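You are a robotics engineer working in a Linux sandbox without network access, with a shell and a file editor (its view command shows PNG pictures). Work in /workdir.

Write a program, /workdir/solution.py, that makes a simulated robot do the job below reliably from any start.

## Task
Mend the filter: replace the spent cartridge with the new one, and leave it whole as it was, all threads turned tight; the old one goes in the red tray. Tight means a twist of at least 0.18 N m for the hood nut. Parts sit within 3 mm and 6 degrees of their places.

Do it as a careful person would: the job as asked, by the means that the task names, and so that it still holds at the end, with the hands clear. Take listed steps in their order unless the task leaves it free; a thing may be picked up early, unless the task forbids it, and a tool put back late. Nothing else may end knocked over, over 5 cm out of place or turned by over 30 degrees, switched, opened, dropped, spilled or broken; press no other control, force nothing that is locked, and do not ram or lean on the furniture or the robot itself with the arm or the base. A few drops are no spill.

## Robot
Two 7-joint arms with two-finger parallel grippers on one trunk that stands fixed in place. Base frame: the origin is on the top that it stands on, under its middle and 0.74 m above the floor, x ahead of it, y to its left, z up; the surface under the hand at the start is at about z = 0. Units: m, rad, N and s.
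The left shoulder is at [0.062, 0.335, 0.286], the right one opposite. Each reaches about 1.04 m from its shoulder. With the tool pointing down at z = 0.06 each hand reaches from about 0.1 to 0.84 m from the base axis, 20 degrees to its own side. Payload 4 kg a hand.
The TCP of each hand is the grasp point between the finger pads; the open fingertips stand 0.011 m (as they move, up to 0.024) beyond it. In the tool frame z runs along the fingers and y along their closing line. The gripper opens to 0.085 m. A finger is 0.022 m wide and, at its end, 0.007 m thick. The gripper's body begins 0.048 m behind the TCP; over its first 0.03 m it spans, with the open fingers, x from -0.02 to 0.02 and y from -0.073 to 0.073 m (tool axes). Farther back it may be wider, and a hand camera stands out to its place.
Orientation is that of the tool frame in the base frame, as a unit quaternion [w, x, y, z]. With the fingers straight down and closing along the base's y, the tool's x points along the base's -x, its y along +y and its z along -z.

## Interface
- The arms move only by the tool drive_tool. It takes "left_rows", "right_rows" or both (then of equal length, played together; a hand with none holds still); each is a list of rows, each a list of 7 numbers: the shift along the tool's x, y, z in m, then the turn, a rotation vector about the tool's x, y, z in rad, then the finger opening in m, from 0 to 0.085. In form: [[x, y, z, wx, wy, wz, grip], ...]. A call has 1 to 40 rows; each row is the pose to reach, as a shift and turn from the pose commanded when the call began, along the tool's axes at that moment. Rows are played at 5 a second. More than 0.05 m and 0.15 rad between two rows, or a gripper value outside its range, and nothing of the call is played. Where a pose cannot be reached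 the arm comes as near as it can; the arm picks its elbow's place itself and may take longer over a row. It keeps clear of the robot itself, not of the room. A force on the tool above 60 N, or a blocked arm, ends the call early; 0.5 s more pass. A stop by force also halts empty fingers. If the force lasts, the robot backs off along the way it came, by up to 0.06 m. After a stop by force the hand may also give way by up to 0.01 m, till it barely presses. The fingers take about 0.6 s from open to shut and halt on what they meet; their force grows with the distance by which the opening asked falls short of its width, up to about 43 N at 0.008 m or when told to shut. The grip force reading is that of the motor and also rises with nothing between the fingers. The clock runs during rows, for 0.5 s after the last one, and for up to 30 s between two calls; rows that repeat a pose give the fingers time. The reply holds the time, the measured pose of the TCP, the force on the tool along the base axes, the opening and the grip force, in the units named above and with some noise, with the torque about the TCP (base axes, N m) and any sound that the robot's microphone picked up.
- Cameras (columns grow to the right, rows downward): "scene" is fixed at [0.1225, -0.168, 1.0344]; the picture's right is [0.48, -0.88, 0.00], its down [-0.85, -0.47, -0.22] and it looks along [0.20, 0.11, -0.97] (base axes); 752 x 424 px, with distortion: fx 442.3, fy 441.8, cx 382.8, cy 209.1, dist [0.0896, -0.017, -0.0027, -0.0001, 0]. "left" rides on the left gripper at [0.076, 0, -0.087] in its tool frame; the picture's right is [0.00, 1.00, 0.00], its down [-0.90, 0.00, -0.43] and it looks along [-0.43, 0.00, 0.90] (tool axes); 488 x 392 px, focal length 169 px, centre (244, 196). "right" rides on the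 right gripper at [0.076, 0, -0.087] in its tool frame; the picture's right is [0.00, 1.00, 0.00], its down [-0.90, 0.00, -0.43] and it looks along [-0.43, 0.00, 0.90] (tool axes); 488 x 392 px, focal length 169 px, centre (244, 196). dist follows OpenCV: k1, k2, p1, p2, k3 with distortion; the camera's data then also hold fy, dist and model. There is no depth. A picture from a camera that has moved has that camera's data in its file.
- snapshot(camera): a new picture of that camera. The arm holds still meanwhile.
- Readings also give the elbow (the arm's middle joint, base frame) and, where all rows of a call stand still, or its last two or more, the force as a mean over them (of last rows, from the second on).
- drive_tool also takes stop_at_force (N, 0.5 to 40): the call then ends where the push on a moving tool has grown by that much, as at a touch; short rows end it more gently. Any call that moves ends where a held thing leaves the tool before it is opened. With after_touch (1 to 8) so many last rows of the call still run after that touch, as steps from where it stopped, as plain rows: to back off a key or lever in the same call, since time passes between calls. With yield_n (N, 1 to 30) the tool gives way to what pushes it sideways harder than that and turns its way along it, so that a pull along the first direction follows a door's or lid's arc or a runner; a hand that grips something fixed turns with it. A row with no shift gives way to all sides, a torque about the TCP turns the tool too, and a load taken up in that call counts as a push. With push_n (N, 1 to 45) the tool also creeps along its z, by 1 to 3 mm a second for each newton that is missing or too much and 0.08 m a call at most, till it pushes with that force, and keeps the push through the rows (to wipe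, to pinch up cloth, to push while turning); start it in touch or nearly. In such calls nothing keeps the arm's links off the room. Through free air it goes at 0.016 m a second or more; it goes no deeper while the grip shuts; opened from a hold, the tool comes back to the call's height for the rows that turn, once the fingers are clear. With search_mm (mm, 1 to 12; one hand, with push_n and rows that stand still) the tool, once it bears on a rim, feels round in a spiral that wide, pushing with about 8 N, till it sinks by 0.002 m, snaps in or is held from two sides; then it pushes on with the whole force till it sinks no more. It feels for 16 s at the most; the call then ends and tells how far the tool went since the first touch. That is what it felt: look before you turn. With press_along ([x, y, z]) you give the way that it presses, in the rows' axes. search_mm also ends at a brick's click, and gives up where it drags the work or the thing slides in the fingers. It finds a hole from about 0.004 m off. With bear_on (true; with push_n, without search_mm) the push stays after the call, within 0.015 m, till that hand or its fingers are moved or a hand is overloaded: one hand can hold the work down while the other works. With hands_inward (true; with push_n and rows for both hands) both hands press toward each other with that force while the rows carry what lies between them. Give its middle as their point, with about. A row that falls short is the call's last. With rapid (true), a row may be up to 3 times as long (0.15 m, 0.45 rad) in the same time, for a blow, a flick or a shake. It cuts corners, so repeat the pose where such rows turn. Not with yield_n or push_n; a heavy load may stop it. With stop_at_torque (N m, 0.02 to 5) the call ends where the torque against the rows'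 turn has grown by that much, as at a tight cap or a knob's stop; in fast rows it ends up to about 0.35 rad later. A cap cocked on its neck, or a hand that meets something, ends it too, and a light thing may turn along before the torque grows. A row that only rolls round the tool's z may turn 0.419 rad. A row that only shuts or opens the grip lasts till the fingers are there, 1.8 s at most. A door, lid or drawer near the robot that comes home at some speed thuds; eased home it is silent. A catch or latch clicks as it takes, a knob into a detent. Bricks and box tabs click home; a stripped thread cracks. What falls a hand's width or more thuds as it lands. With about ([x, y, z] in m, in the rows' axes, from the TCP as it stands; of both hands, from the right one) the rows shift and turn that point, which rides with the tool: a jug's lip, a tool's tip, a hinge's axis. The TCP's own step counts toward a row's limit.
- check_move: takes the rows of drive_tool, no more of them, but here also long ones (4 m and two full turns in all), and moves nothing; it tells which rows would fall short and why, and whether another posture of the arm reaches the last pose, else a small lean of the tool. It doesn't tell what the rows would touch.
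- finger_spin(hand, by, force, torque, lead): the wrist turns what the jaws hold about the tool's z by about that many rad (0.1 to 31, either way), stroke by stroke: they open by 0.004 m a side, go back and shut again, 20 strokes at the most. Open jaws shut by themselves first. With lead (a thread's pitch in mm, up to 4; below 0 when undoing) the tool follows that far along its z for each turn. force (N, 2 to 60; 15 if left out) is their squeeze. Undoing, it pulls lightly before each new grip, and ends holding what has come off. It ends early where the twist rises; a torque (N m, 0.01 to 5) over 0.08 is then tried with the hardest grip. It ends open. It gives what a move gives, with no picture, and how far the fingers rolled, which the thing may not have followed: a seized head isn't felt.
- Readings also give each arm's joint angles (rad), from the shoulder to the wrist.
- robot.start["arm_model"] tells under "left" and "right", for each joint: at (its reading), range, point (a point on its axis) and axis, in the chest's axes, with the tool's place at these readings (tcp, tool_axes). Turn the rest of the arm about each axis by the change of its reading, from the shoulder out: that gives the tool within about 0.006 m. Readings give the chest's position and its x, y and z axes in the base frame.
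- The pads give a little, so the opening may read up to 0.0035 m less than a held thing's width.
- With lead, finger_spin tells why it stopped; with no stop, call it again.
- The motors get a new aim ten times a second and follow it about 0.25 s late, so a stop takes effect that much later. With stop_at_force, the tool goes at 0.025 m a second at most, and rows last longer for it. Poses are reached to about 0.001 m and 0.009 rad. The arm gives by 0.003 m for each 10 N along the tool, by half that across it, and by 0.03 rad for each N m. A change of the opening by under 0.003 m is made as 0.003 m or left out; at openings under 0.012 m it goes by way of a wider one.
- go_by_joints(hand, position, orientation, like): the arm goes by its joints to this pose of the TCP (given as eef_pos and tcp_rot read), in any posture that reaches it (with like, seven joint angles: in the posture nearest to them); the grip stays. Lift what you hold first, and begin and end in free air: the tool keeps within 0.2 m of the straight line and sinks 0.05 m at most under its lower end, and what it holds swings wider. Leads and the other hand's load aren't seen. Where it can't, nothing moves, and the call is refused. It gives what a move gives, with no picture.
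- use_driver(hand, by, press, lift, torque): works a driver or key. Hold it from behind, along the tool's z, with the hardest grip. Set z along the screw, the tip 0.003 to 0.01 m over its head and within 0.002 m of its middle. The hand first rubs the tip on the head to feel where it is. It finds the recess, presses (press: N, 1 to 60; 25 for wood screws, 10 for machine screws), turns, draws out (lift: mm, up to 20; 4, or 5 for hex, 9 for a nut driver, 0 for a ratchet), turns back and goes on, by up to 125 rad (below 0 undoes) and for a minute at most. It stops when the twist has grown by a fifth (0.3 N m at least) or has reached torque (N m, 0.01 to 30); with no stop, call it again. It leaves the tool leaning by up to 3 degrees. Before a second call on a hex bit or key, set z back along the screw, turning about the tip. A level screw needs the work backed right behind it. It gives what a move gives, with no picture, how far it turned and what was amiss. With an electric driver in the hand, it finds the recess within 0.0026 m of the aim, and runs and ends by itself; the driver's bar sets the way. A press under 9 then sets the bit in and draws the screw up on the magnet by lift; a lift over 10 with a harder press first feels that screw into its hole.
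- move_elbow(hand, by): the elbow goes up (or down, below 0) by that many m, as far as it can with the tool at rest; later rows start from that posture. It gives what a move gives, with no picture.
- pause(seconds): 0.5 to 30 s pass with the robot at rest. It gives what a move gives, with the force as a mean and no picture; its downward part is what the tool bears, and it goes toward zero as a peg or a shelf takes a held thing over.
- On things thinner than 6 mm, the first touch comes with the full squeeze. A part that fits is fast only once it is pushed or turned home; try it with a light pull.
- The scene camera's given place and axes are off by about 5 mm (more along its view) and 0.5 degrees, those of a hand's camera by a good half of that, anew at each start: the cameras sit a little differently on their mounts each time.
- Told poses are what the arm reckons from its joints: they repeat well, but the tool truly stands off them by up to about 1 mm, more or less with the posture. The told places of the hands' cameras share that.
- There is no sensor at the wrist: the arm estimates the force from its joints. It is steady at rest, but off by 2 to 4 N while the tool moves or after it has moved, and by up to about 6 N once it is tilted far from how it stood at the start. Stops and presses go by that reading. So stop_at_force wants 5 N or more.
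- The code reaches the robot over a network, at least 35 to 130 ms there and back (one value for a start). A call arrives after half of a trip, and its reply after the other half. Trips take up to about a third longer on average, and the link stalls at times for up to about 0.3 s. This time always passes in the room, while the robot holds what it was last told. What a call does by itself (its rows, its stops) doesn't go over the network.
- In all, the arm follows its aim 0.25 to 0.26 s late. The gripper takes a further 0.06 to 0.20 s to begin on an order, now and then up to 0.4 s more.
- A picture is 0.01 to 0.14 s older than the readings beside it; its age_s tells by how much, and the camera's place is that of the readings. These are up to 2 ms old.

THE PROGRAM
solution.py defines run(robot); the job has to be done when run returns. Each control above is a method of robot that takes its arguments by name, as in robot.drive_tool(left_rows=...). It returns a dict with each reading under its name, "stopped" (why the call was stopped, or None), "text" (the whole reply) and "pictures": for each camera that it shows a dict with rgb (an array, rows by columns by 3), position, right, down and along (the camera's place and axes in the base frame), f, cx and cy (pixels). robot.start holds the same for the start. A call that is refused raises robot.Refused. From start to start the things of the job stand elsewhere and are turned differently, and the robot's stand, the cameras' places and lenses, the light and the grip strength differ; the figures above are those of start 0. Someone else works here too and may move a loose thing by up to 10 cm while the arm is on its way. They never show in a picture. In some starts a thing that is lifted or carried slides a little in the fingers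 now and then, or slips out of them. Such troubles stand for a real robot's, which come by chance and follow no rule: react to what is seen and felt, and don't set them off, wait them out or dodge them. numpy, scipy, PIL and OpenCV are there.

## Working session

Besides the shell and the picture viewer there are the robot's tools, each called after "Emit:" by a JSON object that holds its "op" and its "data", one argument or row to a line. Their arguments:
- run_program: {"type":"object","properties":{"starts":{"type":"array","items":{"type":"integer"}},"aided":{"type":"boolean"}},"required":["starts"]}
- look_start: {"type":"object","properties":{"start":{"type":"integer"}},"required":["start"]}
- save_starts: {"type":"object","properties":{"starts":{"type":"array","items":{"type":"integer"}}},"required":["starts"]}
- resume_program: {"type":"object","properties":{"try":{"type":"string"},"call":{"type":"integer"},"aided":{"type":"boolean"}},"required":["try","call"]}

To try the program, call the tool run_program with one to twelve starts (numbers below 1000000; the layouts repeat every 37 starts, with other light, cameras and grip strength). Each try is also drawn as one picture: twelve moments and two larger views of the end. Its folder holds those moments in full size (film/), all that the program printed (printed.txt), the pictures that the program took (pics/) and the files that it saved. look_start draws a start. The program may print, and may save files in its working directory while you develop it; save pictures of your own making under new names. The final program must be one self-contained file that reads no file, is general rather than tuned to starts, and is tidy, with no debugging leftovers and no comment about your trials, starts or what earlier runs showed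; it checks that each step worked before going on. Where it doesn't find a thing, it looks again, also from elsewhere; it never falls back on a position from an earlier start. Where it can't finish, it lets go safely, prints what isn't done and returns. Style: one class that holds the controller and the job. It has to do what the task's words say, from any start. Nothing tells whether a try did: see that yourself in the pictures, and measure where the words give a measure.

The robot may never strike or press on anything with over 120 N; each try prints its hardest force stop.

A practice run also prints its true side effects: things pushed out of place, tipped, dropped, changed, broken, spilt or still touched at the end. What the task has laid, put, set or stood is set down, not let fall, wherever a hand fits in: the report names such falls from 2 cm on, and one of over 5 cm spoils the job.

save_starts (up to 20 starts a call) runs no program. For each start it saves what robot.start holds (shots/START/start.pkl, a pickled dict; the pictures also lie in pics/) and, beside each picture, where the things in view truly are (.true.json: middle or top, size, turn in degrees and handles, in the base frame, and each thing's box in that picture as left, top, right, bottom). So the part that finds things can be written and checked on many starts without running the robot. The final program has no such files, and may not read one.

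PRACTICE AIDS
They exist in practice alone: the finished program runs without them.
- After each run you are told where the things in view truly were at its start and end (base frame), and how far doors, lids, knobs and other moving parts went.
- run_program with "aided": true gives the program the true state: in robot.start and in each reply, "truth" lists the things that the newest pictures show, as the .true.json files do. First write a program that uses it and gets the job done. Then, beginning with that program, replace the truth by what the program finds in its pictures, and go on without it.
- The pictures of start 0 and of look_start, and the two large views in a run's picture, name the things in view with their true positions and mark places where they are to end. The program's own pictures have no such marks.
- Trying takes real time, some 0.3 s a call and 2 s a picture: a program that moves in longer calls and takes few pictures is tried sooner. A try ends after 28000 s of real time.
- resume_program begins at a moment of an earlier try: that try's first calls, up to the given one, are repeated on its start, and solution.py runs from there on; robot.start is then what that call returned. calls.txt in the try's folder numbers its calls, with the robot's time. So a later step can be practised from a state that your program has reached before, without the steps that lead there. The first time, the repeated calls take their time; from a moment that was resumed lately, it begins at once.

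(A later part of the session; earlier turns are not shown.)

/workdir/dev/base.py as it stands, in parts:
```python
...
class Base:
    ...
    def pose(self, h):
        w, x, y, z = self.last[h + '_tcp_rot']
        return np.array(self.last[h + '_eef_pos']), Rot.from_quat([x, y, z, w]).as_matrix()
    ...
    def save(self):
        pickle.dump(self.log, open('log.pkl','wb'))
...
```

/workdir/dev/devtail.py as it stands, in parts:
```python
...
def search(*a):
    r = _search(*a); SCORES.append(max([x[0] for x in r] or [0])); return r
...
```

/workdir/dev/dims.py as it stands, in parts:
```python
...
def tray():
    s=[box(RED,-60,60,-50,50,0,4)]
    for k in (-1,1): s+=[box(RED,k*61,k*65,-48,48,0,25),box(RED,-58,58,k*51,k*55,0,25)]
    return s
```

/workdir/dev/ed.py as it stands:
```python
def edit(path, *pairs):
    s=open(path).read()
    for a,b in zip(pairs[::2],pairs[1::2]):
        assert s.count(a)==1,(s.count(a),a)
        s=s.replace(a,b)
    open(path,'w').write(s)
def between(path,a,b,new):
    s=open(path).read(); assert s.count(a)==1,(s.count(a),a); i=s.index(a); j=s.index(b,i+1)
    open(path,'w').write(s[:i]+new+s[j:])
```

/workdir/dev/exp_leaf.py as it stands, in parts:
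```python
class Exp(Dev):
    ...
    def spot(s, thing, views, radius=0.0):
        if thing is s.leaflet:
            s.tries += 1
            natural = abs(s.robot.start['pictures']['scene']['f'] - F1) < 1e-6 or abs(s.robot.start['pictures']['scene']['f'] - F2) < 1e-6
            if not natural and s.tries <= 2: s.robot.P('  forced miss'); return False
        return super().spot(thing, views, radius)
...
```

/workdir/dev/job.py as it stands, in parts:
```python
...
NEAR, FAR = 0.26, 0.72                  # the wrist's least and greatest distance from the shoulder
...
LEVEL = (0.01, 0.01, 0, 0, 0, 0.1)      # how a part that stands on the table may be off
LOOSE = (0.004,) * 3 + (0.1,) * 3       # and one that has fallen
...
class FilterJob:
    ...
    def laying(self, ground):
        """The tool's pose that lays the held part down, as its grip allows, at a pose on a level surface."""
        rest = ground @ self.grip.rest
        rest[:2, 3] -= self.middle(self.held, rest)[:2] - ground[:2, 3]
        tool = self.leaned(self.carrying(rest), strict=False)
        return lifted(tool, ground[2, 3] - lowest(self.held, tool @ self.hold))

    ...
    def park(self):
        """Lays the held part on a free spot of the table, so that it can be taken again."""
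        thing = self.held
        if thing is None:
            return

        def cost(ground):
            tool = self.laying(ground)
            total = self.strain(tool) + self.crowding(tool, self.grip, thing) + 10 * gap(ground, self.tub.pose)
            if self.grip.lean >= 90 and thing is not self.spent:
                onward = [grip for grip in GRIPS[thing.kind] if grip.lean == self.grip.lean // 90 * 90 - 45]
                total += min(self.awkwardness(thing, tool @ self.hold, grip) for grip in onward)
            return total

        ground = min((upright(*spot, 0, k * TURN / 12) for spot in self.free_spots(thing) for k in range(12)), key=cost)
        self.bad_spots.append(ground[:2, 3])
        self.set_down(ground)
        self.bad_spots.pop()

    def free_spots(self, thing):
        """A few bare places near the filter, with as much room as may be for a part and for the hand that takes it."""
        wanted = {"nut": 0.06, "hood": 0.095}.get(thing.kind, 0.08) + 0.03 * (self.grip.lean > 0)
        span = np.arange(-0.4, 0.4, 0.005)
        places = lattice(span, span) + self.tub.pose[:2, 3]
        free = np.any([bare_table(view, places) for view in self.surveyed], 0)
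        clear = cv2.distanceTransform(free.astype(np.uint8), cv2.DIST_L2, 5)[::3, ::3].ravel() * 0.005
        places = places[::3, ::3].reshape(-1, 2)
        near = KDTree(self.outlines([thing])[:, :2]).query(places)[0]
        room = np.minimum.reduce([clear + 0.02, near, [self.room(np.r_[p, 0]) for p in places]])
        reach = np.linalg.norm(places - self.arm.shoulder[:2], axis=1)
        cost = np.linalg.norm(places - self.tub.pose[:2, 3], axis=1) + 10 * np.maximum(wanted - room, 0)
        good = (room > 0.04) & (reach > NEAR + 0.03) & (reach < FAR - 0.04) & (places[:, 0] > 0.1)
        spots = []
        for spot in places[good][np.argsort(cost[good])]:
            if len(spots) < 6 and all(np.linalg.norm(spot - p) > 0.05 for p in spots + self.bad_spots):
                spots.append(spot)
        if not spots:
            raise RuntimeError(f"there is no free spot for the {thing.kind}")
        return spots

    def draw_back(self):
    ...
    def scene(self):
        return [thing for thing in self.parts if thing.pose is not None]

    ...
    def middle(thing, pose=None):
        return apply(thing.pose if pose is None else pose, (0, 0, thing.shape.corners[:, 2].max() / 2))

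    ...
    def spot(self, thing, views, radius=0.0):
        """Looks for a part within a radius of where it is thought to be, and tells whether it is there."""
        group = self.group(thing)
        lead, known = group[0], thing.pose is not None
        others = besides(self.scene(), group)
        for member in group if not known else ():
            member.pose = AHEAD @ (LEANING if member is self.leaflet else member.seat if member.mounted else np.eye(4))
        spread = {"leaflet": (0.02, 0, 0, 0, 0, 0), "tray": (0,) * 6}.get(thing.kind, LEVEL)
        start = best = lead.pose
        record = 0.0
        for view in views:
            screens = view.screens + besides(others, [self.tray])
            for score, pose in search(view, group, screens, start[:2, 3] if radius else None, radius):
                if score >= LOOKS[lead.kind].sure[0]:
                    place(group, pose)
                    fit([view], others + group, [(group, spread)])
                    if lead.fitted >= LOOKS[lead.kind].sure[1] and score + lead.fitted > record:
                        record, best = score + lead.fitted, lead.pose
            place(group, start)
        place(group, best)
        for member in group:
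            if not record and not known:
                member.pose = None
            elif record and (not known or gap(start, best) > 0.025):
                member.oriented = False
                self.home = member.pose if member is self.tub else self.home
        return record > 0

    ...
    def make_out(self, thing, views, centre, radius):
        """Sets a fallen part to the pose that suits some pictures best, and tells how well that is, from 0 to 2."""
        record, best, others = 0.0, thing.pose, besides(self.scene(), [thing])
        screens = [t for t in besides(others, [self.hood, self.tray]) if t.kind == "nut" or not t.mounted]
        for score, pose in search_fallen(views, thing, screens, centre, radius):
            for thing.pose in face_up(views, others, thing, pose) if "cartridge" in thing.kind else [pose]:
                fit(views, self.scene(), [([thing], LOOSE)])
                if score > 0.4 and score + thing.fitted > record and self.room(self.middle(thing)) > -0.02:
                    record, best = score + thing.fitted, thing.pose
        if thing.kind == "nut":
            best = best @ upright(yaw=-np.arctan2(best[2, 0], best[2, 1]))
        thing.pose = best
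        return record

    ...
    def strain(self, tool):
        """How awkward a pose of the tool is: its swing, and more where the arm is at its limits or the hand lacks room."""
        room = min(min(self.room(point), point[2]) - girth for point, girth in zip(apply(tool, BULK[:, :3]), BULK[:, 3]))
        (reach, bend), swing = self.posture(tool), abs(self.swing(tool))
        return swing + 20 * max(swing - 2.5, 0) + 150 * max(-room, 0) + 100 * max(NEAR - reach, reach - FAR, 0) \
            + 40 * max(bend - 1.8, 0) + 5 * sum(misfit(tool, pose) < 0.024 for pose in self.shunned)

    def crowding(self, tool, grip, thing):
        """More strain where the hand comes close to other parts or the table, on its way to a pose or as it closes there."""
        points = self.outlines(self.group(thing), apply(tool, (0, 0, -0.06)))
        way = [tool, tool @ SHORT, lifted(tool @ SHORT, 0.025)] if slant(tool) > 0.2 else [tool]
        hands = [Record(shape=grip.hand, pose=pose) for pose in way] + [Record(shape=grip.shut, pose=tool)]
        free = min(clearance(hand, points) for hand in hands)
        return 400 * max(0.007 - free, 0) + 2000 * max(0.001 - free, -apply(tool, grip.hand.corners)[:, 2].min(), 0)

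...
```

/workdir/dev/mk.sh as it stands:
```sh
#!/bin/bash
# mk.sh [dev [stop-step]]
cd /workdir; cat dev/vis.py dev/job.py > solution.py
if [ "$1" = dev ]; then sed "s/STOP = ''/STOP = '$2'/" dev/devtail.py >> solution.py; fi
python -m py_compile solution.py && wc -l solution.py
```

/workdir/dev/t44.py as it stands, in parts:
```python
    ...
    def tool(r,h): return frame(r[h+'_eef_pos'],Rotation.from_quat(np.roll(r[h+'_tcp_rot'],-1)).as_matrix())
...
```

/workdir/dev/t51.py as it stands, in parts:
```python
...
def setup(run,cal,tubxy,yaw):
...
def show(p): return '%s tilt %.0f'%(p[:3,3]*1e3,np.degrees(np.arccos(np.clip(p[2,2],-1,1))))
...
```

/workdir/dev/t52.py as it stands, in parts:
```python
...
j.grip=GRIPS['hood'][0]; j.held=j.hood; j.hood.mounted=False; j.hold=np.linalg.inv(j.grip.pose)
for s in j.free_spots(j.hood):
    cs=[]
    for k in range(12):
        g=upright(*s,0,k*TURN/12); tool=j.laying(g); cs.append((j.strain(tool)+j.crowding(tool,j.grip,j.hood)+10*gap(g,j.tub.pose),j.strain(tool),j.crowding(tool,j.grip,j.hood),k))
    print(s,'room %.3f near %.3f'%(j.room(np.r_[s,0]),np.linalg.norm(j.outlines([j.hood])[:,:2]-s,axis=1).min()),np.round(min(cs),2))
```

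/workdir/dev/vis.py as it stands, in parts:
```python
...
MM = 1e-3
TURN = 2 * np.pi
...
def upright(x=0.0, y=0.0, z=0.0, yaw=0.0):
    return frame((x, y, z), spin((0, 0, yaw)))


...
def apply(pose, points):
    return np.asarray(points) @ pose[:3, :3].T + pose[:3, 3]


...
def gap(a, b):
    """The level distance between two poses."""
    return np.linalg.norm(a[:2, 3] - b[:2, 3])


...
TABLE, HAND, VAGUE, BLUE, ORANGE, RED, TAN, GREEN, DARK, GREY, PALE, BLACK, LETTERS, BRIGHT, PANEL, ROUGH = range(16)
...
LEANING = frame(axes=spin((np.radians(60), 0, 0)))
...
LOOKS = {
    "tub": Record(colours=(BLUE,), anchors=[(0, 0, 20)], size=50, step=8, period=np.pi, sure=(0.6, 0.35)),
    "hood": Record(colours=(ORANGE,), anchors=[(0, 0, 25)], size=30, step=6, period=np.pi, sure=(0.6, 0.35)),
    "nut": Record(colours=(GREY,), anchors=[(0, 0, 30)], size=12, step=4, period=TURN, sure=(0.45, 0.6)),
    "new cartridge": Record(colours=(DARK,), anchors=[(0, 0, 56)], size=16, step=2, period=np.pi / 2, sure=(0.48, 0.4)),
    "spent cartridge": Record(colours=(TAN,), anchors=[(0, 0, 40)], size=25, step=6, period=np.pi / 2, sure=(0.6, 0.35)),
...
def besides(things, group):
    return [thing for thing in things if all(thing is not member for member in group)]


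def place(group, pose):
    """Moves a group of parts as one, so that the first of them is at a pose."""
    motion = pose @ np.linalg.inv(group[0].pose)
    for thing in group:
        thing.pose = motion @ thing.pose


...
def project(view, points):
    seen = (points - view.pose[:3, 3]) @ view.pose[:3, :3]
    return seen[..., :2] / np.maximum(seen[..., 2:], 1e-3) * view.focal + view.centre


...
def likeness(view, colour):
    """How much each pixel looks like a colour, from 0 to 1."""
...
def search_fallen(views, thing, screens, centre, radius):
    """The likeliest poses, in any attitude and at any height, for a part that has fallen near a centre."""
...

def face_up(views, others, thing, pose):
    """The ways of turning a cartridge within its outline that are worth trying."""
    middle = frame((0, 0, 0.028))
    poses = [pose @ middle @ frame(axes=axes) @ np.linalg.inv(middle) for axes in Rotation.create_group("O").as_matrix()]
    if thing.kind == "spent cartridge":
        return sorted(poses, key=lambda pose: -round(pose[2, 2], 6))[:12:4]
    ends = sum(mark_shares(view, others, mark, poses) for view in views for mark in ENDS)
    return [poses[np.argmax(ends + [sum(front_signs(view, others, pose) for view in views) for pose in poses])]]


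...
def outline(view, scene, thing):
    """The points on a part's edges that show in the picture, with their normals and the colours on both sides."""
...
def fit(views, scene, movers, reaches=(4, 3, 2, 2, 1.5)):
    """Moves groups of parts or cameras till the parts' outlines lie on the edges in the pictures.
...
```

```bash
cd /workdir; cp dev/vis.py dev/vis_043.py; cp dev/job.py dev/job_043.py; OMP_NUM_THREADS=1 python dev/t51.py; sed -n 308,324p dev/vis.py; cat dev/t42.py | head -60; cat dev/t48.py | head -60
```

```text
mount [-1.817  0.975 -2.524] 0.582848151162621 [ 0.299  0.019 -0.   ]
tub True [319.537  30.399  -0.   ] tilt 0 -67.56295582129263
search 0.64 fitted 0.28 [393.297  82.635   0.   ] tilt 0
search 0.53 fitted 0.15 [529.297 189.435   0.   ] tilt 0
search 0.50 fitted 0.18 [337.182 113.15   -0.   ] tilt 0
(433, 435, 437, 439) 0.61 0.58 [389.895  95.529   3.134] tilt 31 -> [386.8    92.626   2.302] tilt 24
(433, 435, 437, 439) 0.61 0.57 [389.573  94.768   2.976] tilt 30 -> [386.092  92.487   2.197] tilt 23
(433, 435, 437, 439) 0.57 0.38 [392.864 107.371   6.405] tilt 69 -> [395.09  108.749   5.905] tilt 69
(433, 435, 437, 439) 0.57 0.26 [391.724 107.72    7.204] tilt 69 -> [392.18  107.434  11.183] tilt 70
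(433, 435, 437, 439) 0.64 0.38 [383.342  81.174  42.038] tilt 174 -> [383.802  80.57   41.866] tilt 176
(433, 435, 437, 439) 0.65 0.40 [383.015  80.681  41.743] tilt 173 -> [383.966  79.662  41.754] tilt 176
merit 1.1865973476530314 [386.8    92.626   2.302] tilt 24
(441, 443, 445, 447) 0.64 0.55 [390.948  97.663   3.706] tilt 36 -> [387.103  94.356   3.627] tilt 27
(441, 443, 445, 447) 0.64 0.55 [391.881  97.281   3.774] tilt 37 -> [387.478  94.5     3.641] tilt 27
(441, 443, 445, 447) 0.60 0.28 [391.591 107.974   6.198] tilt 66 -> [392.08  109.338   5.621] tilt 66
(441, 443, 445, 447) 0.62 0.32 [391.127 104.202   5.225] tilt 52 -> [392.381 104.422   6.197] tilt 52
(441, 443, 445, 447) 0.66 0.40 [382.5    82.102  42.123] tilt 175 -> [383.552  81.402  42.185] tilt 179
(441, 443, 445, 447) 0.66 0.40 [383.211  80.262  42.045] tilt 171 -> [383.661  78.629  41.762] tilt 174
merit 1.1861283673264031 [387.478  94.5     3.641] tilt 27
    hit = cast(maps.view, group, lattice(*np.linspace(low - margin, high + margin, 26).T).reshape(-1, 2))
    if BRIGHT in maps.colours:
        hit.colour = np.where(hit.colour == TABLE, TABLE, np.where(hit.normal[:, 2] > 0.6, BRIGHT, VAGUE))
    used = (hit.colour != VAGUE) & ~(bare & (hit.colour == TABLE))
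    if used.sum() < 20:
        return np.zeros(len(shifts))
    seen = sample(maps.image, project(maps.view, hit.point[used] + shifts[:, None]))
    weight = seen[..., 0]
    total = weight.sum(1, keepdims=True) + 1e-6
    scores = 0
    for k, colour in enumerate(maps.colours):
        wanted = (hit.colour[used] == colour) | ((colour == GREY) & (hit.colour[used] == BLACK))
        a, b = (x - (weight * x).sum(1, keepdims=True) / total for x in (wanted[None], seen[..., k + 1]))
        spread = ((weight * a * a).sum(1) + 1e-6) * ((weight * b * b).sum(1) + 0.004 * total[:, 0])
        scores = scores + (weight * a * b).sum(1) / np.sqrt(spread) * ramp(weight @ wanted / max(wanted.sum(), 1), 0.1, 0.6)
    return scores / len(maps.colours)

"""t42.py visfile kind out: bench of make_out"""
import sys,time,glob,pickle,re; sys.path.insert(0,'/workdir/dev')
import numpy as np
src=open('/workdir/dev/mo.py').read().split("if __name__")[0].replace("/workdir/dev/vis.py",sys.argv[1])
exec(src)
out={}
for f in sorted(glob.glob('/workdir/runs/*/mo*.pkl')):
    try: j,th,V,others,centre,radius,t=load(f)
    except Exception as e: continue
    if th.kind not in sys.argv[2].split(',') or t is None or np.linalg.norm((t['centre']-centre)[:2])>radius: continue
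    j.leaflet=next((o for o in others if o.kind=='leaflet'),part('leaflet')); j.arms=[Record(shoulder=np.array([9,9,9.]))]; j.arm=None
    t0=time.time(); merit=j.make_out(th,V,centre,radius)
    e=np.linalg.norm(j.middle(th)-t['centre'])*1e3; tl=np.degrees(np.arccos(np.clip(th.pose[2,2],-1,1)))
    out[f]=(th.kind,merit,e,tl,t['tilt'],t['centre'][2],time.time()-t0)
    print(f[14:],th.kind,len(V),'m%.2f e%.1f tilt %.0f/%s z%.0f %.0fs'%(merit,e,tl,t['tilt'],t['centre'][2]*1e3,time.time()-t0),flush=True)
pickle.dump(out,open(sys.argv[3],'wb'))
"""grip chosen in saved fallen cases, old against new"""
import sys,time,glob,pickle,re; sys.path.insert(0,'/workdir/dev')
import numpy as np
src=open('/workdir/dev/mo.py').read().split("if __name__")[0].replace("/workdir/dev/job.py",sys.argv[1]); exec(src)
for f in sys.argv[2:]:
    j,th,V,others,centre,radius,t=load('/workdir/runs/'+f+'.pkl')
    j.leaflet=next((o for o in others if o.kind=='leaflet'),part('leaflet')); j.arms=[Record(shoulder=np.array([.062,y,.286])) for y in(.335,-.335)]; j.arm=j.arms[0]; j.shunned=[]
    m=j.make_out(th,V,centre,radius); G=sorted(GRIPS[th.kind],key=lambda g:j.awkwardness(th,th.pose,g))
    print(f,th.kind,'%.2f'%m,[(g.lean,round(g.width*1e3),round(np.degrees(slant(th.pose@g.pose))),round(j.awkwardness(th,th.pose,g),1)) for g in G[:5]],flush=True)
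```

```bash
cd /workdir; cat > dev/t53.py <<'E'
import sys; sys.path.insert(0,'/workdir/dev')
from t51 import *
run='043_start569822'
j,view=setup(run,(7,10,12,15),(.298,.019),-71)
j.tray.pose=upright(.333,.223,0,np.radians(-96)); j.spent.mounted=False; j.spent.pose=upright(.335,.224,.004,np.radians(-6))
j.new.mounted=True; j.new.pose=j.tub.pose@j.new.seat
j.leaflet.pose=upright(.52,.07,0,np.radians(-98))@LEANING
nut=j.nuts[1] if j.nuts[1].pose[1,3]>j.nuts[0].pose[1,3] else j.nuts[0]
nut.mounted=False; nut.pose=upright(.383,.04,0)
j.spot(j.tub,[view(422,.038)])
vs=[view(n,.085) for n in (433,435,437,439)]
rows=[]
for name,p,sp in (('up',upright(.384,.080),LEVEL),('up2',upright(.384,.080),LOOSE),('tilt',None,LOOSE)):
    if p is None:
        nut.pose=upright(.383,.04,0); j.make_out(nut,vs,j.middle(nut),.2)
    else:
        nut.pose=p; fit(vs,j.scene(),[([nut],sp)])
    print(name,nut.fitted,show(nut.pose))
    row=[]
    for v in vs:
        e=outline(v,j.scene(),nut); c=project(v,j.middle(nut)[None])[0].astype(int); r=36
        im=cv2.resize(v.rgb.astype(np.uint8),None,fx=5,fy=5,interpolation=cv2.INTER_CUBIC)
        for q in e.pixels: cv2.circle(im,tuple(((q+.5)*5).astype(int)),1,(255,0,0),-1)
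        im=np.pad(im,((r*5,r*5),(r*5,r*5),(0,0)))
        row.append(im[c[1]*5:(c[1]+2*r)*5,c[0]*5:(c[0]+2*r)*5])
    rows.append(np.hstack(row))
Image.fromarray(np.vstack(rows)).save('dev/a.png')
E
OMP_NUM_THREADS=1 python dev/t53.py
```

```text
mount [-1.817  0.975 -2.524] 0.582848151162621 [ 0.299  0.019 -0.   ]
up 0.8299697733968512 [378.741  79.407   0.   ] tilt 0
up2 0.8411931451968728 [379.292  79.607   0.492] tilt 1
tilt 0.4032323911555339 [386.8    92.626   2.302] tilt 24
```

View /workdir/dev/a.png

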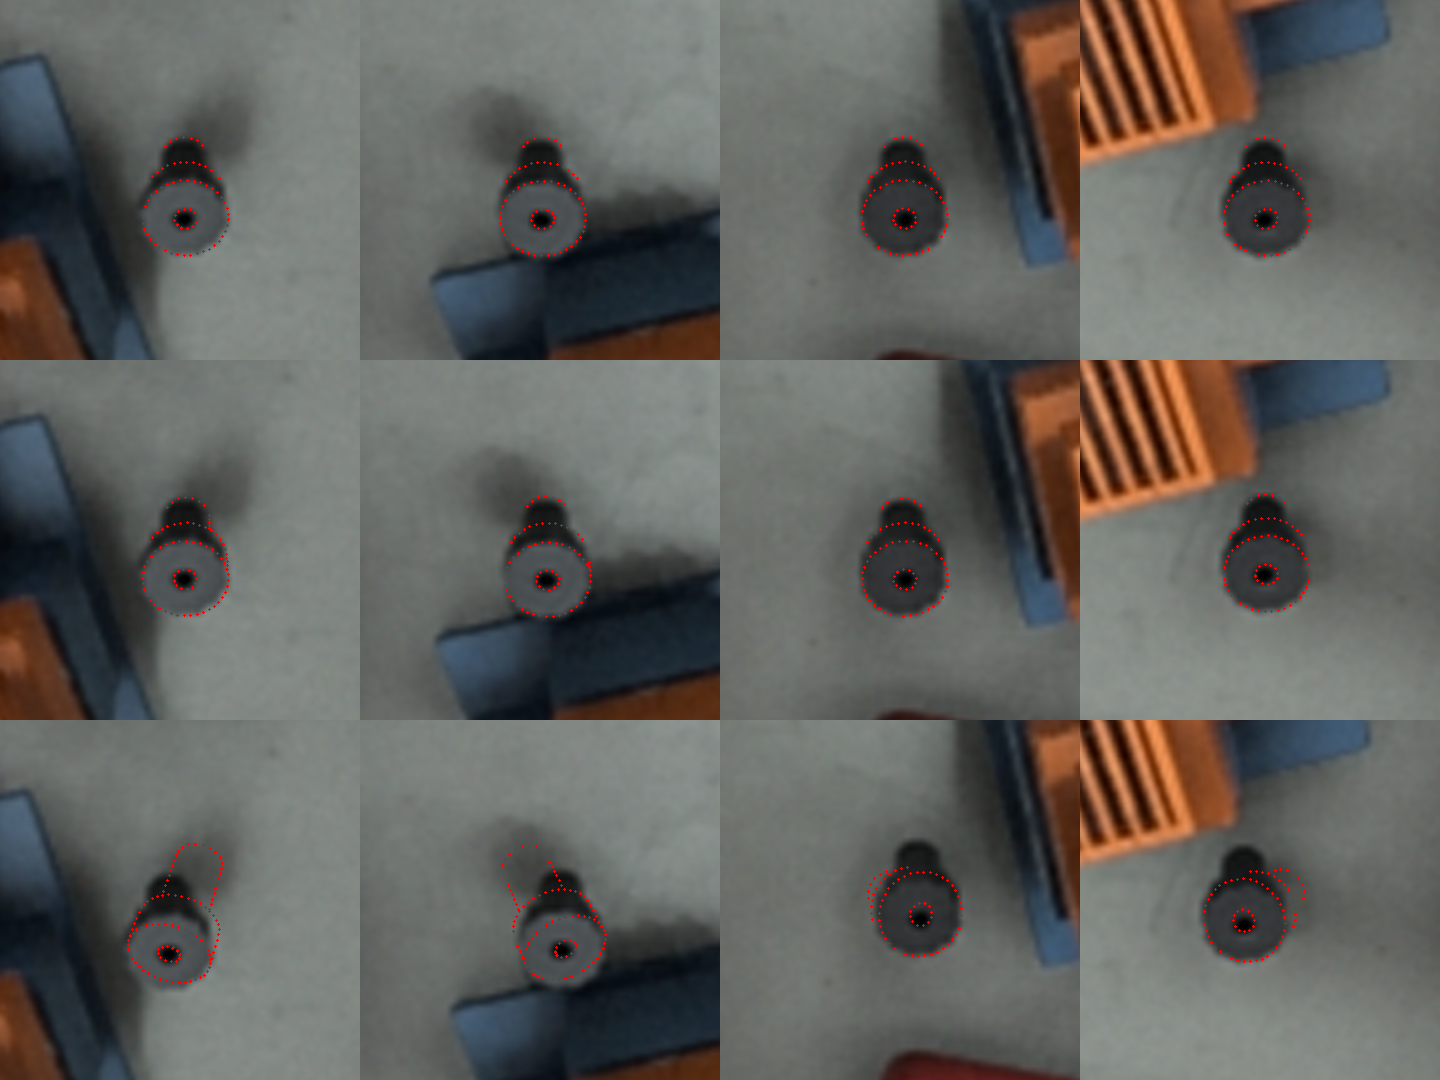

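```bash
cd /workdir; cat > dev/t54.py <<'E'
import sys; sys.path.insert(0,'/workdir/dev')
from t51 import *
run='043_start569822'
j,view=setup(run,(7,10,12,15),(.298,.019),-71)
j.tray.pose=upright(.333,.223,0,np.radians(-96)); j.spent.mounted=False; j.spent.pose=upright(.335,.224,.004,np.radians(-6))
j.new.mounted=True; j.new.pose=j.tub.pose@j.new.seat
j.leaflet.pose=upright(.52,.07,0,np.radians(-98))@LEANING
nut=j.nuts[1] if j.nuts[1].pose[1,3]>j.nuts[0].pose[1,3] else j.nuts[0]
nut.mounted=False; nut.pose=upright(.383,.04,0)
j.spot(j.tub,[view(422,.038)])
v=view(427,.038); print('tool',v.tool[:3,3])
others=besides(j.scene(),[nut])
for start in (upright(.379,.079),upright(*v.tool[:2,3])):
  for c,r in ((None,0),(start[:2,3],.14)):
    nut.pose=start
    for sc,p in search(v,[nut],v.screens+besides(others,[j.tray]),c,r):
        nut.pose=p; fit([v],j.scene(),[([nut],LEVEL)]); print(r,'search %.2f fitted %.2f'%(sc,nut.fitted),show(p),show(nut.pose))
  nut.pose=start; print('spot',j.spot(nut,[v]),j.spot(nut,[v],.14),show(nut.pose))
nut.pose=upright(.379,.079)
im=cv2.resize(v.rgb.astype(np.uint8),None,fx=2,fy=2,interpolation=cv2.INTER_CUBIC)
for q in outline(v,j.scene(),nut).pixels: cv2.circle(im,tuple(((q+.5)*2).astype(int)),1,(255,0,0),-1)
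g=cv2.resize((likeness(v,GREY)*255).astype(np.uint8),None,fx=2,fy=2)
Image.fromarray(np.hstack([im,np.dstack([g]*3)])).save('dev/a.png')
E
OMP_NUM_THREADS=1 python dev/t54.py; cat runs/043_start569822/printed.txt
```

```text
mount [-1.817  0.975 -2.524] 0.582848151162621 [ 0.299  0.019 -0.   ]
tool [0.379 0.08  0.14 ]
0 search 0.64 fitted 0.28 [395.8  86.2   0. ] tilt 0 [393.501  82.404   0.   ] tilt 0
0 search 0.02 fitted 0.71 [379.  79.   0.] tilt 0 [378.11   79.634  -0.   ] tilt 0
0.14 search 0.65 fitted 0.31 [396.2  86.2   0. ] tilt 0 [391.598  87.666   0.   ] tilt 0
0.14 search 0.50 fitted 0.23 [334.2 107.8   0. ] tilt 0 [336.697 113.051  -0.   ] tilt 0
0.14 search 0.42 fitted 0.26 [372.2  53.8   0. ] tilt 0 [371.228  55.86    0.   ] tilt 0
spot False False [379.  79.   0.] tilt 0
0 search 0.65 fitted 0.34 [396.155  86.45    0.   ] tilt 0 [391.792  87.414   0.   ] tilt 0
0 search 0.04 fitted 0.73 [379.355  80.45    0.   ] tilt 0 [378.104  79.621  -0.   ] tilt 0
0.14 search 0.65 fitted 0.34 [396.155  86.45    0.   ] tilt 0 [391.792  87.414   0.   ] tilt 0
0.14 search 0.54 fitted 0.15 [527.355 187.65    0.   ] tilt 0 [529.287 189.46    0.   ] tilt 0
0.14 search 0.51 fitted 0.16 [334.155 108.45    0.   ] tilt 0 [335.409 112.934  -0.   ] tilt 0
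spot False False [379.355  80.45    0.   ] tilt 0
A nut is tight; the twist on it read 0.37 N m.
While trying to put the second nut on: the nut no longer stands where it stood
A nut is tight; the twist on it read 0.33 N m.
The filter is mended.
```

View /workdir/dev/a.png

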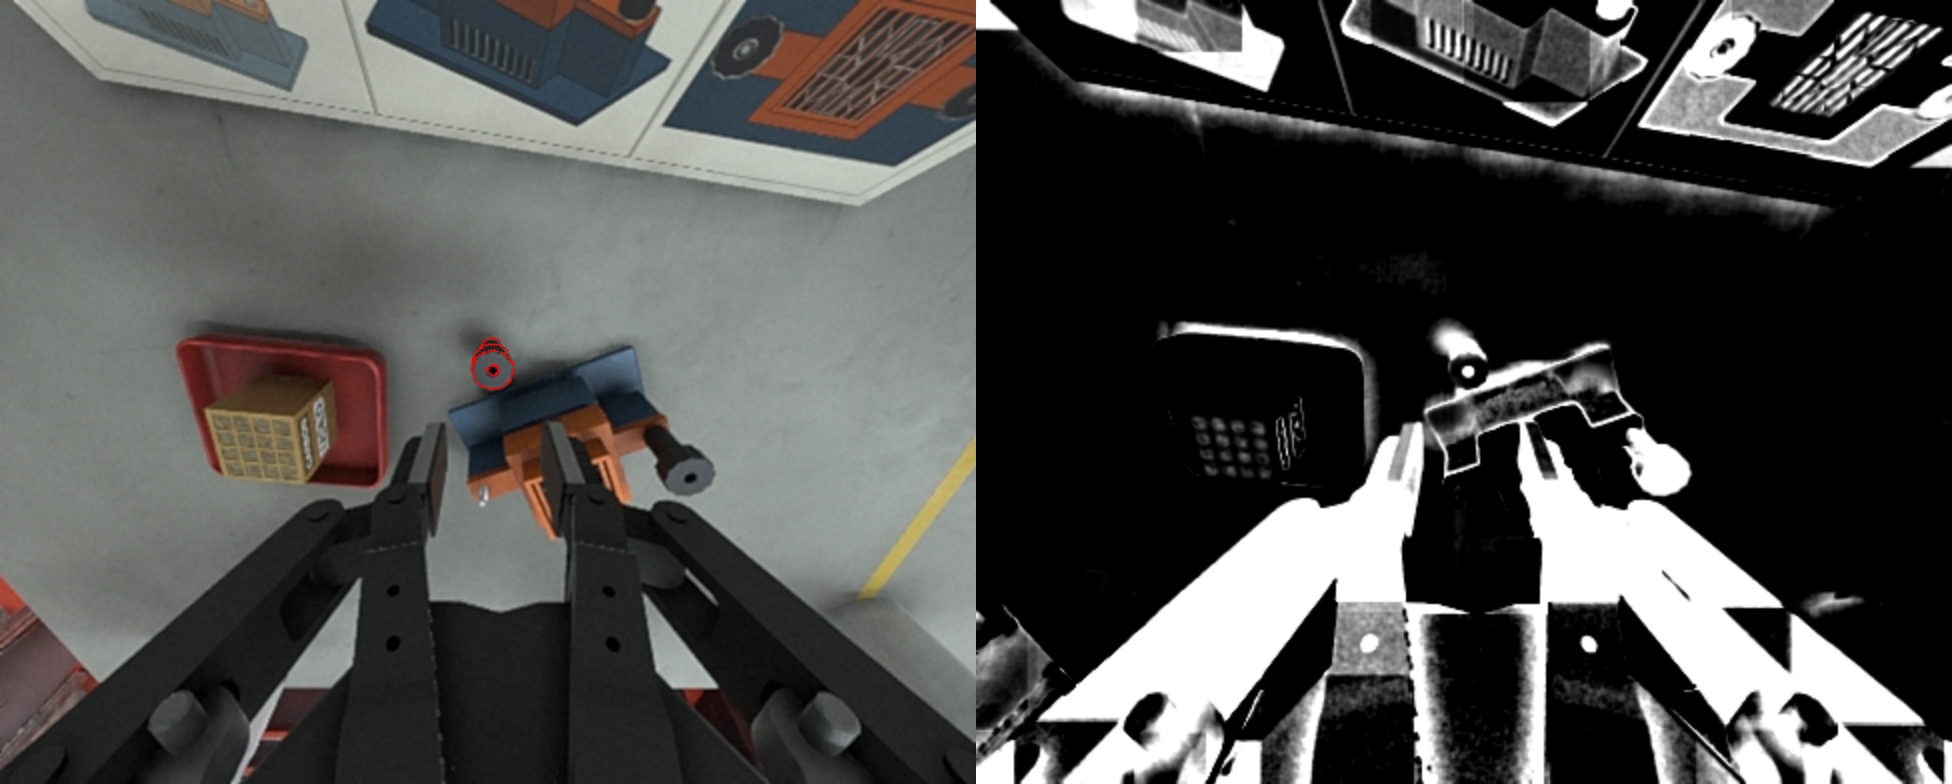

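```bash
cd /workdir; cat > /tmp/e1.py <<'E'
import sys; sys.path.insert(0,'/workdir/dev')
from ed import edit
edit('/workdir/dev/job.py',
'''                if score >= LOOKS[lead.kind].sure[0]:
                    place(group, pose)
                    fit([view], others + group, [(group, spread)])
                    if lead.fitted >= LOOKS[lead.kind].sure[1] and score + lead.fitted > record:
                        record, best = score + lead.fitted, lead.pose
''',
'''                # A nut's top may shine as bright as the table; where the nut is expected, its outline alone tells it.
                if score >= LOOKS[lead.kind].sure[0] or lead.kind == "nut" and gap(pose, start) < MM:
                    place(group, pose)
                    fit([view], others + group, [(group, spread)])
                    if lead.fitted >= LOOKS[lead.kind].sure[1] and score + lead.fitted > record:
                        record, best = score + lead.fitted, lead.pose
''',
'''        for score, pose in search_fallen(views, thing, screens, centre, radius):
            for thing.pose in face_up(views, others, thing, pose) if "cartridge" in thing.kind else [pose]:
''',
'''        for score, pose in search_fallen(views, thing, screens, centre, radius):
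            for thing.pose in variants(views, others, thing, pose):
''',
'''        def cost(ground):
            tool = self.laying(ground)
            total = self.strain(tool) + self.crowding(tool, self.grip, thing) + 10 * gap(ground, self.tub.pose)
''',
'''        def cost(ground, lack):
            tool = self.laying(ground)
            total = self.strain(tool) + self.crowding(tool, self.grip, thing) + 10 * gap(ground, self.tub.pose) + 50 * lack
''',
'''        ground = min((upright(*spot, 0, k * TURN / 12) for spot in self.free_spots(thing) for k in range(12)), key=cost)
''',
'''        options = [(upright(*spot, 0, k * TURN / 12), lack) for spot, lack in self.free_spots(thing) for k in range(12)]
        ground = min(options, key=lambda option: cost(*option))[0]
''',
'''        """A few bare places near the filter, with as much room as may be for a part and for the hand that takes it."""
''',
'''        """A few bare places near the filter, each with the room that it lacks for a part and for the hand that takes it."""
''',
'''        cost = np.linalg.norm(places - self.tub.pose[:2, 3], axis=1) + 10 * np.maximum(wanted - room, 0)
        good = (room > 0.04) & (reach > NEAR + 0.03) & (reach < FAR - 0.04) & (places[:, 0] > 0.1)
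        spots = []
        for spot in places[good][np.argsort(cost[good])]:
            if len(spots) < 6 and all(np.linalg.norm(spot - p) > 0.05 for p in spots + self.bad_spots):
                spots.append(spot)
        if not spots:
            raise RuntimeError(f"there is no free spot for the {thing.kind}")
        return spots
''',
'''        lack = np.maximum(wanted - room, 0)
        cost = np.linalg.norm(places - self.tub.pose[:2, 3], axis=1) + 10 * lack
        good = np.flatnonzero((room > 0.04) & (reach > NEAR + 0.03) & (reach < FAR - 0.04) & (places[:, 0] > 0.1))
        chosen = []
        for k in good[np.argsort(cost[good])]:
            if len(chosen) < 6 and all(np.linalg.norm(places[k] - p) > 0.05 for p in [*places[chosen], *self.bad_spots]):
                chosen.append(k)
        if not chosen:
            raise RuntimeError(f"there is no free spot for the {thing.kind}")
        return list(zip(places[chosen], lack[chosen]))
''')
edit('/workdir/dev/vis.py',
'''def face_up(views, others, thing, pose):
    """The ways of turning a cartridge within its outline that are worth trying."""
    middle''',
'''def variants(views, others, thing, pose):
    """The poses worth trying for a part whose colours suggest one: a cartridge may be turned within its outline, and
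    the shadow of a standing nut may pass for its stem."""
    if thing.kind == "hood":
        return [pose]
    if thing.kind == "nut":
        return [pose, upright(*apply(pose, (0, 0, 0.041))[:2])]
    middle''')
E
python /tmp/e1.py; grep -n face_up dev/*.py | grep -v "_043\|solution_\|job_v" | head; OMP_NUM_THREADS=1 python dev/t54.py | grep spot; OMP_NUM_THREADS=1 python dev/t51.py | grep merit; cat dev/mo.py | head -40; nproc
```

```text
dev/e1.py:139:def face_up(views, thing, pose):
dev/e2.py:292:            for thing.pose in face_up(views, thing, pose) if "cartridge" in thing.kind else [pose]:
dev/e5.py:19:between(V,"def face_up(","def bare_table(",'''def mark_shares(view, scene, mark, poses):
dev/e5.py:35:def face_up(views, others, thing, pose):
dev/e5.py:50:''','face_up(views, thing, pose)','face_up(views, others, thing, pose)')
dev/e6.py:103:            for thing.pose in face_up(views, others, thing, pose) if "cartridge" in thing.kind else [pose]:
dev/e9.py:8:between(v,'def mark_shares(','def face_up(','''def patch(view, scene, pose, facing, *spans):
dev/t24.py:9:        th.pose=face_up(V,others,th,p)[0]; m=[sum(mark_shares(v,others,mk,[th.pose])[0] for v in V) for mk in ENDS]+[sum(front_signs(v,others,th.pose) for v in V)]
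dev/vis_v3.py:401:def face_up(views, thing, pose):
dev/vis_v4.py:435:def face_up(views, others, thing, pose):
spot True False [378.11   79.634  -0.   ] tilt 0
spot True False [378.104  79.621  -0.   ] tilt 0
merit 1.490285330557181 [378.998  80.155   0.483] tilt 1
merit 1.503501851712187 [378.328  78.757   0.795] tilt 1
"""replays saved make_out calls: mo.py glob... ; overlays to dev/a.png"""
import sys,time,glob,pickle,re; sys.path.insert(0,'/workdir/dev')
import numpy as np
from ov import draw; from mont import mont
from PIL import Image
exec(open('/workdir/dev/vis.py').read()+open('/workdir/dev/job.py').read())
np.set_printoptions(suppress=True,linewidth=200,precision=1)
NM={'fan hood':'hood','hood nut':'nut'}
def load(f):
    n,kind,V,oth,(centre,radius),T=pickle.load(open(f,'rb')); T=T['things'] if isinstance(T,dict) else T or []
    j=FilterJob.__new__(FilterJob); others=[part(k,p) for k,p in oth]; th=part(kind,upright(*centre[:2]))
    by={o.kind:o for o in others}; j.tub=by['tub']; j.hood=by.get('hood',th); j.tray=by['tray']; j.parts=others+[th]
    for o in others: o.mounted=o.kind=='tub' or gap(o.pose,j.tub.pose)<.062 and o.pose[2,3]>.005
    t=[t for t in T if NM.get(t['name'],t['name'])==kind]
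    if kind=='nut': t=[x for x in t if all(np.linalg.norm(FilterJob.middle(o)-x['centre'])>.008 for o in others if o.kind=='nut')]
    return j,th,V,others,centre,radius,(t[0] if t else None)
if __name__=='__main__':
  ims=[];tags=[]; _sf=search_fallen; FS=[]
  def search_fallen(*a):
    r=_sf(*a); FS[:]=[x[0] for x in r]; return r
  for f in [f for g in sys.argv[1:] for f in sorted(glob.glob('/workdir/runs/'+g+'.pkl'))]:
    j,th,V,others,centre,radius,t=load(f); t0=time.time()
    merit=j.make_out(th,V,centre,radius); ok=merit>0; tag=re.sub(r'.*runs/|start|.pkl','',f)
    if ok: fit(V,j.scene(),[([th],(0,)*6)],(1.5,))
    print(tag,th.kind[:5],len(V),'%.2f'%merit,'s%.2f f%.2f'%(max(FS or [0]),getattr(th,'fitted',0)),*(((j.middle(th)-t['centre'])*1e3,'tilt %.0f/%s z%.0f d%.0f'%(np.degrees(np.arccos(np.clip(th.pose[2,2],-1,1))),t['tilt'],t['centre'][2]*1e3,1e3*np.linalg.norm((t['centre']-centre)[:2]))) if t else ('unseen',)),'%.0fs'%(time.time()-t0),flush=True)
    c=np.array(t['centre']) if t else j.middle(th); v=V[1]; p=project(v,c).astype(int); r=int((0.04 if th.kind=='nut' else .065)*169/np.linalg.norm(v.pose[:3,3]-c)); box=(p[0]-r,p[1]-r,p[0]+r,p[1]+r)
    ims.append(draw(v,[(outline(v,j.scene(),th).pixels,'red')] if ok else [],box,100/r).resize((200,200))); tags.append(tag[4:])
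    ims.append(Image.fromarray((255*likeness(v,FALLEN[th.kind][0])).astype(np.uint8)).convert('RGB').crop(box).resize((200,200)).rotate(180)); tags.append('')
  mont(ims,tags,6,'/workdir/dev/a.png')
2
```

```bash
cd /workdir; ls -t dev/*.pkl /tmp/*.pkl 2>/dev/null | head; (OMP_NUM_THREADS=1 timeout 550 python dev/t42.py /workdir/dev/vis.py nut /tmp/nut_new.pkl > /tmp/nut_new.txt 2>&1 &) ; sed -i 's/for s in j.free_spots(j.hood):/for s,lack in j.free_spots(j.hood):/; s/+10\*gap(g,j.tub.pose),j.strain/+10*gap(g,j.tub.pose)+50*lack,j.strain/' dev/t52.py; OMP_NUM_THREADS=1 python dev/t52.py | tail -7; sleep 240; cat /tmp/nut_new.txt
```

```text
dev/tv2.pkl
dev/tv.pkl
dev/t41.pkl
dev/nc2.pkl
dev/nc.pkl
dev/sf.pkl
estimate: room at spot 0.065
[0.302 0.124] room 0.089 near 0.090 [2.12 0.2  0.   5.  ]
[ 0.107 -0.131] room 0.099 near 0.081 [2.42 0.11 0.   3.  ]
[0.137 0.049] room 0.075 near 0.064 [4.18 1.54 0.   5.  ]
[ 0.347 -0.131] room 0.068 near 0.068 [3.59 0.55 0.   3.  ]
[0.332 0.079] room 0.066 near 0.065 [3.19 0.23 0.   5.  ]
[ 0.137 -0.191] room 0.074 near 0.069 [5.48 1.32 0.92 4.  ]
020_start9/mo146.pkl nut 4 m1.75 e1.3 tilt 0/0 z21 12s
021_start0/mo82.pkl nut 4 m1.76 e1.1 tilt 81/81 z11 12s
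021_start0/mo90.pkl nut 4 m1.70 e1.2 tilt 81/81 z11 12s
021_start10/mo105.pkl nut 4 m1.40 e1.1 tilt 81/81 z11 11s
021_start10/mo122.pkl nut 4 m1.34 e0.2 tilt 82/81 z11 10s
021_start10/mo81.pkl nut 4 m1.47 e1.3 tilt 81/81 z11 12s
021_start10/mo89.pkl nut 4 m1.31 e1.3 tilt 80/81 z11 9s
021_start14/mo83.pkl nut 2 m1.26 e3.7 tilt 98/81 z11 5s
021_start16/mo112.pkl nut 4 m1.67 e0.8 tilt 82/81 z11 10s
021_start16/mo138.pkl nut 4 m1.69 e0.4 tilt 81/81 z11 10s
021_start16/mo164.pkl nut 4 m1.72 e1.0 tilt 82/81 z11 10s
021_start16/mo190.pkl nut 4 m1.68 e0.4 tilt 81/81 z11 9s
021_start16/mo216.pkl nut 4 m1.70 e0.8 tilt 81/81 z11 9s
021_start16/mo242.pkl nut 4 m1.71 e0.7 tilt 81/81 z11 9s
021_start16/mo269.pkl nut 4 m1.68 e0.6 tilt 81/81 z11 9s
021_start16/mo295.pkl nut 4 m1.71 e0.6 tilt 81/81 z11 9s
021_start16/mo321.pkl nut 4 m1.68 e0.7 tilt 81/81 z11 9s
021_start16/mo347.pkl nut 4 m1.68 e0.7 tilt 81/81 z11 9s
021_start16/mo373.pkl nut 4 m1.66 e0.3 tilt 82/81 z11 9s
021_start16/mo399.pkl nut 4 m1.68 e0.6 tilt 81/81 z11 10s
021_start16/mo425.pkl nut 4 m1.72 e1.0 tilt 81/81 z11 10s
021_start16/mo452.pkl nut 4 m1.68 e0.8 tilt 81/81 z11 10s
021_start16/mo478.pkl nut 4 m1.68 e0.7 tilt 81/81 z11 10s
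021_start16/mo504.pkl nut 4 m1.68 e0.6 tilt 82/81 z11 10s
021_start16/mo530.pkl nut 4 m1.68 e1.0 tilt 82/81 z11 10s
```

```bash
cd /workdir; sleep 280; tail -n +26 /tmp/nut_new.txt; dev/mk.sh; python dev/undef.py; python - <<'E'
import random
random.seed(44)
print([37*random.randrange(200,27000)+l for l in (34,35,36,2,3,5,6,8,11,24,18,22)], 569822%37, 63991%37)
E
```

```text
021_start16/mo556.pkl nut 4 m1.70 e0.8 tilt 81/81 z11 10s
021_start16/mo582.pkl nut 4 m1.69 e0.9 tilt 81/81 z11 10s
021_start16/mo608.pkl nut 4 m1.69 e0.7 tilt 82/81 z11 10s
021_start16/mo86.pkl nut 4 m1.65 e0.4 tilt 81/81 z11 10s
021_start20/mo105.pkl nut 4 m1.49 e0.4 tilt 80/81 z11 11s
021_start20/mo131.pkl nut 4 m1.69 e0.9 tilt 80/81 z11 11s
021_start20/mo80.pkl nut 4 m1.43 e0.8 tilt 80/81 z11 10s
021_start20/mo88.pkl nut 4 m1.45 e0.9 tilt 82/81 z11 10s
021_start24/mo266.pkl nut 3 m1.44 e2.1 tilt 2/0 z72 10s
021_start24/mo284.pkl nut 3 m1.35 e2.9 tilt 7/0 z72 10s
021_start24/mo319.pkl nut 3 m1.51 e1.4 tilt 1/0 z72 10s
021_start24/mo344.pkl nut 3 m1.57 e0.5 tilt 2/0 z72 9s
021_start29/mo103.pkl nut 3 m1.50 e2.0 tilt 179/180 z21 8s
021_start29/mo87.pkl nut 3 m1.48 e1.8 tilt 179/180 z21 9s
021_start35/mo107.pkl nut 4 m1.58 e0.5 tilt 80/81 z11 11s
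021_start35/mo125.pkl nut 4 m1.55 e0.6 tilt 80/81 z11 10s
021_start35/mo80.pkl nut 4 m1.49 e0.9 tilt 81/81 z11 11s
021_start35/mo88.pkl nut 4 m1.61 e0.6 tilt 80/81 z11 10s
021_start6/mo108.pkl nut 4 m1.78 e0.8 tilt 81/81 z11 12s
021_start6/mo127.pkl nut 4 m1.78 e0.7 tilt 81/81 z11 10s
021_start6/mo153.pkl nut 4 m1.73 e0.6 tilt 81/81 z11 10s
021_start6/mo78.pkl nut 3 m1.71 e1.0 tilt 81/81 z11 8s
021_start6/mo82.pkl nut 2 m1.65 e1.1 tilt 81/81 z11 5s
023_start10/mo84.pkl nut 4 m1.74 e0.9 tilt 1/0 z21 10s
023_start9/mo288.pkl nut 4 m1.76 e1.6 tilt 1/0 z21 10s
024_start0/mo102.pkl nut 4 m0.94 e230.3 tilt 81/180 z29 10s
024_start0/mo114.pkl nut 4 m0.73 e189.0 tilt 165/180 z29 10s
024_start0/mo121.pkl nut 3 m1.01 e231.4 tilt 78/180 z29 8s
024_start0/mo127.pkl nut 2 m1.42 e3.4 tilt 172/180 z29 6s
024_start0/mo133.pkl nut 3 m0.84 e7.1 tilt 2/180 z29 9s
1557 solution.py
undefined set()
undefined attr set()
unused {'run'} {'__init__'}
long []
[502716, 637915, 664519, 858032, 148817, 221561, 467575, 280394, 358467, 42685, 279812, 148836] 22 18
```

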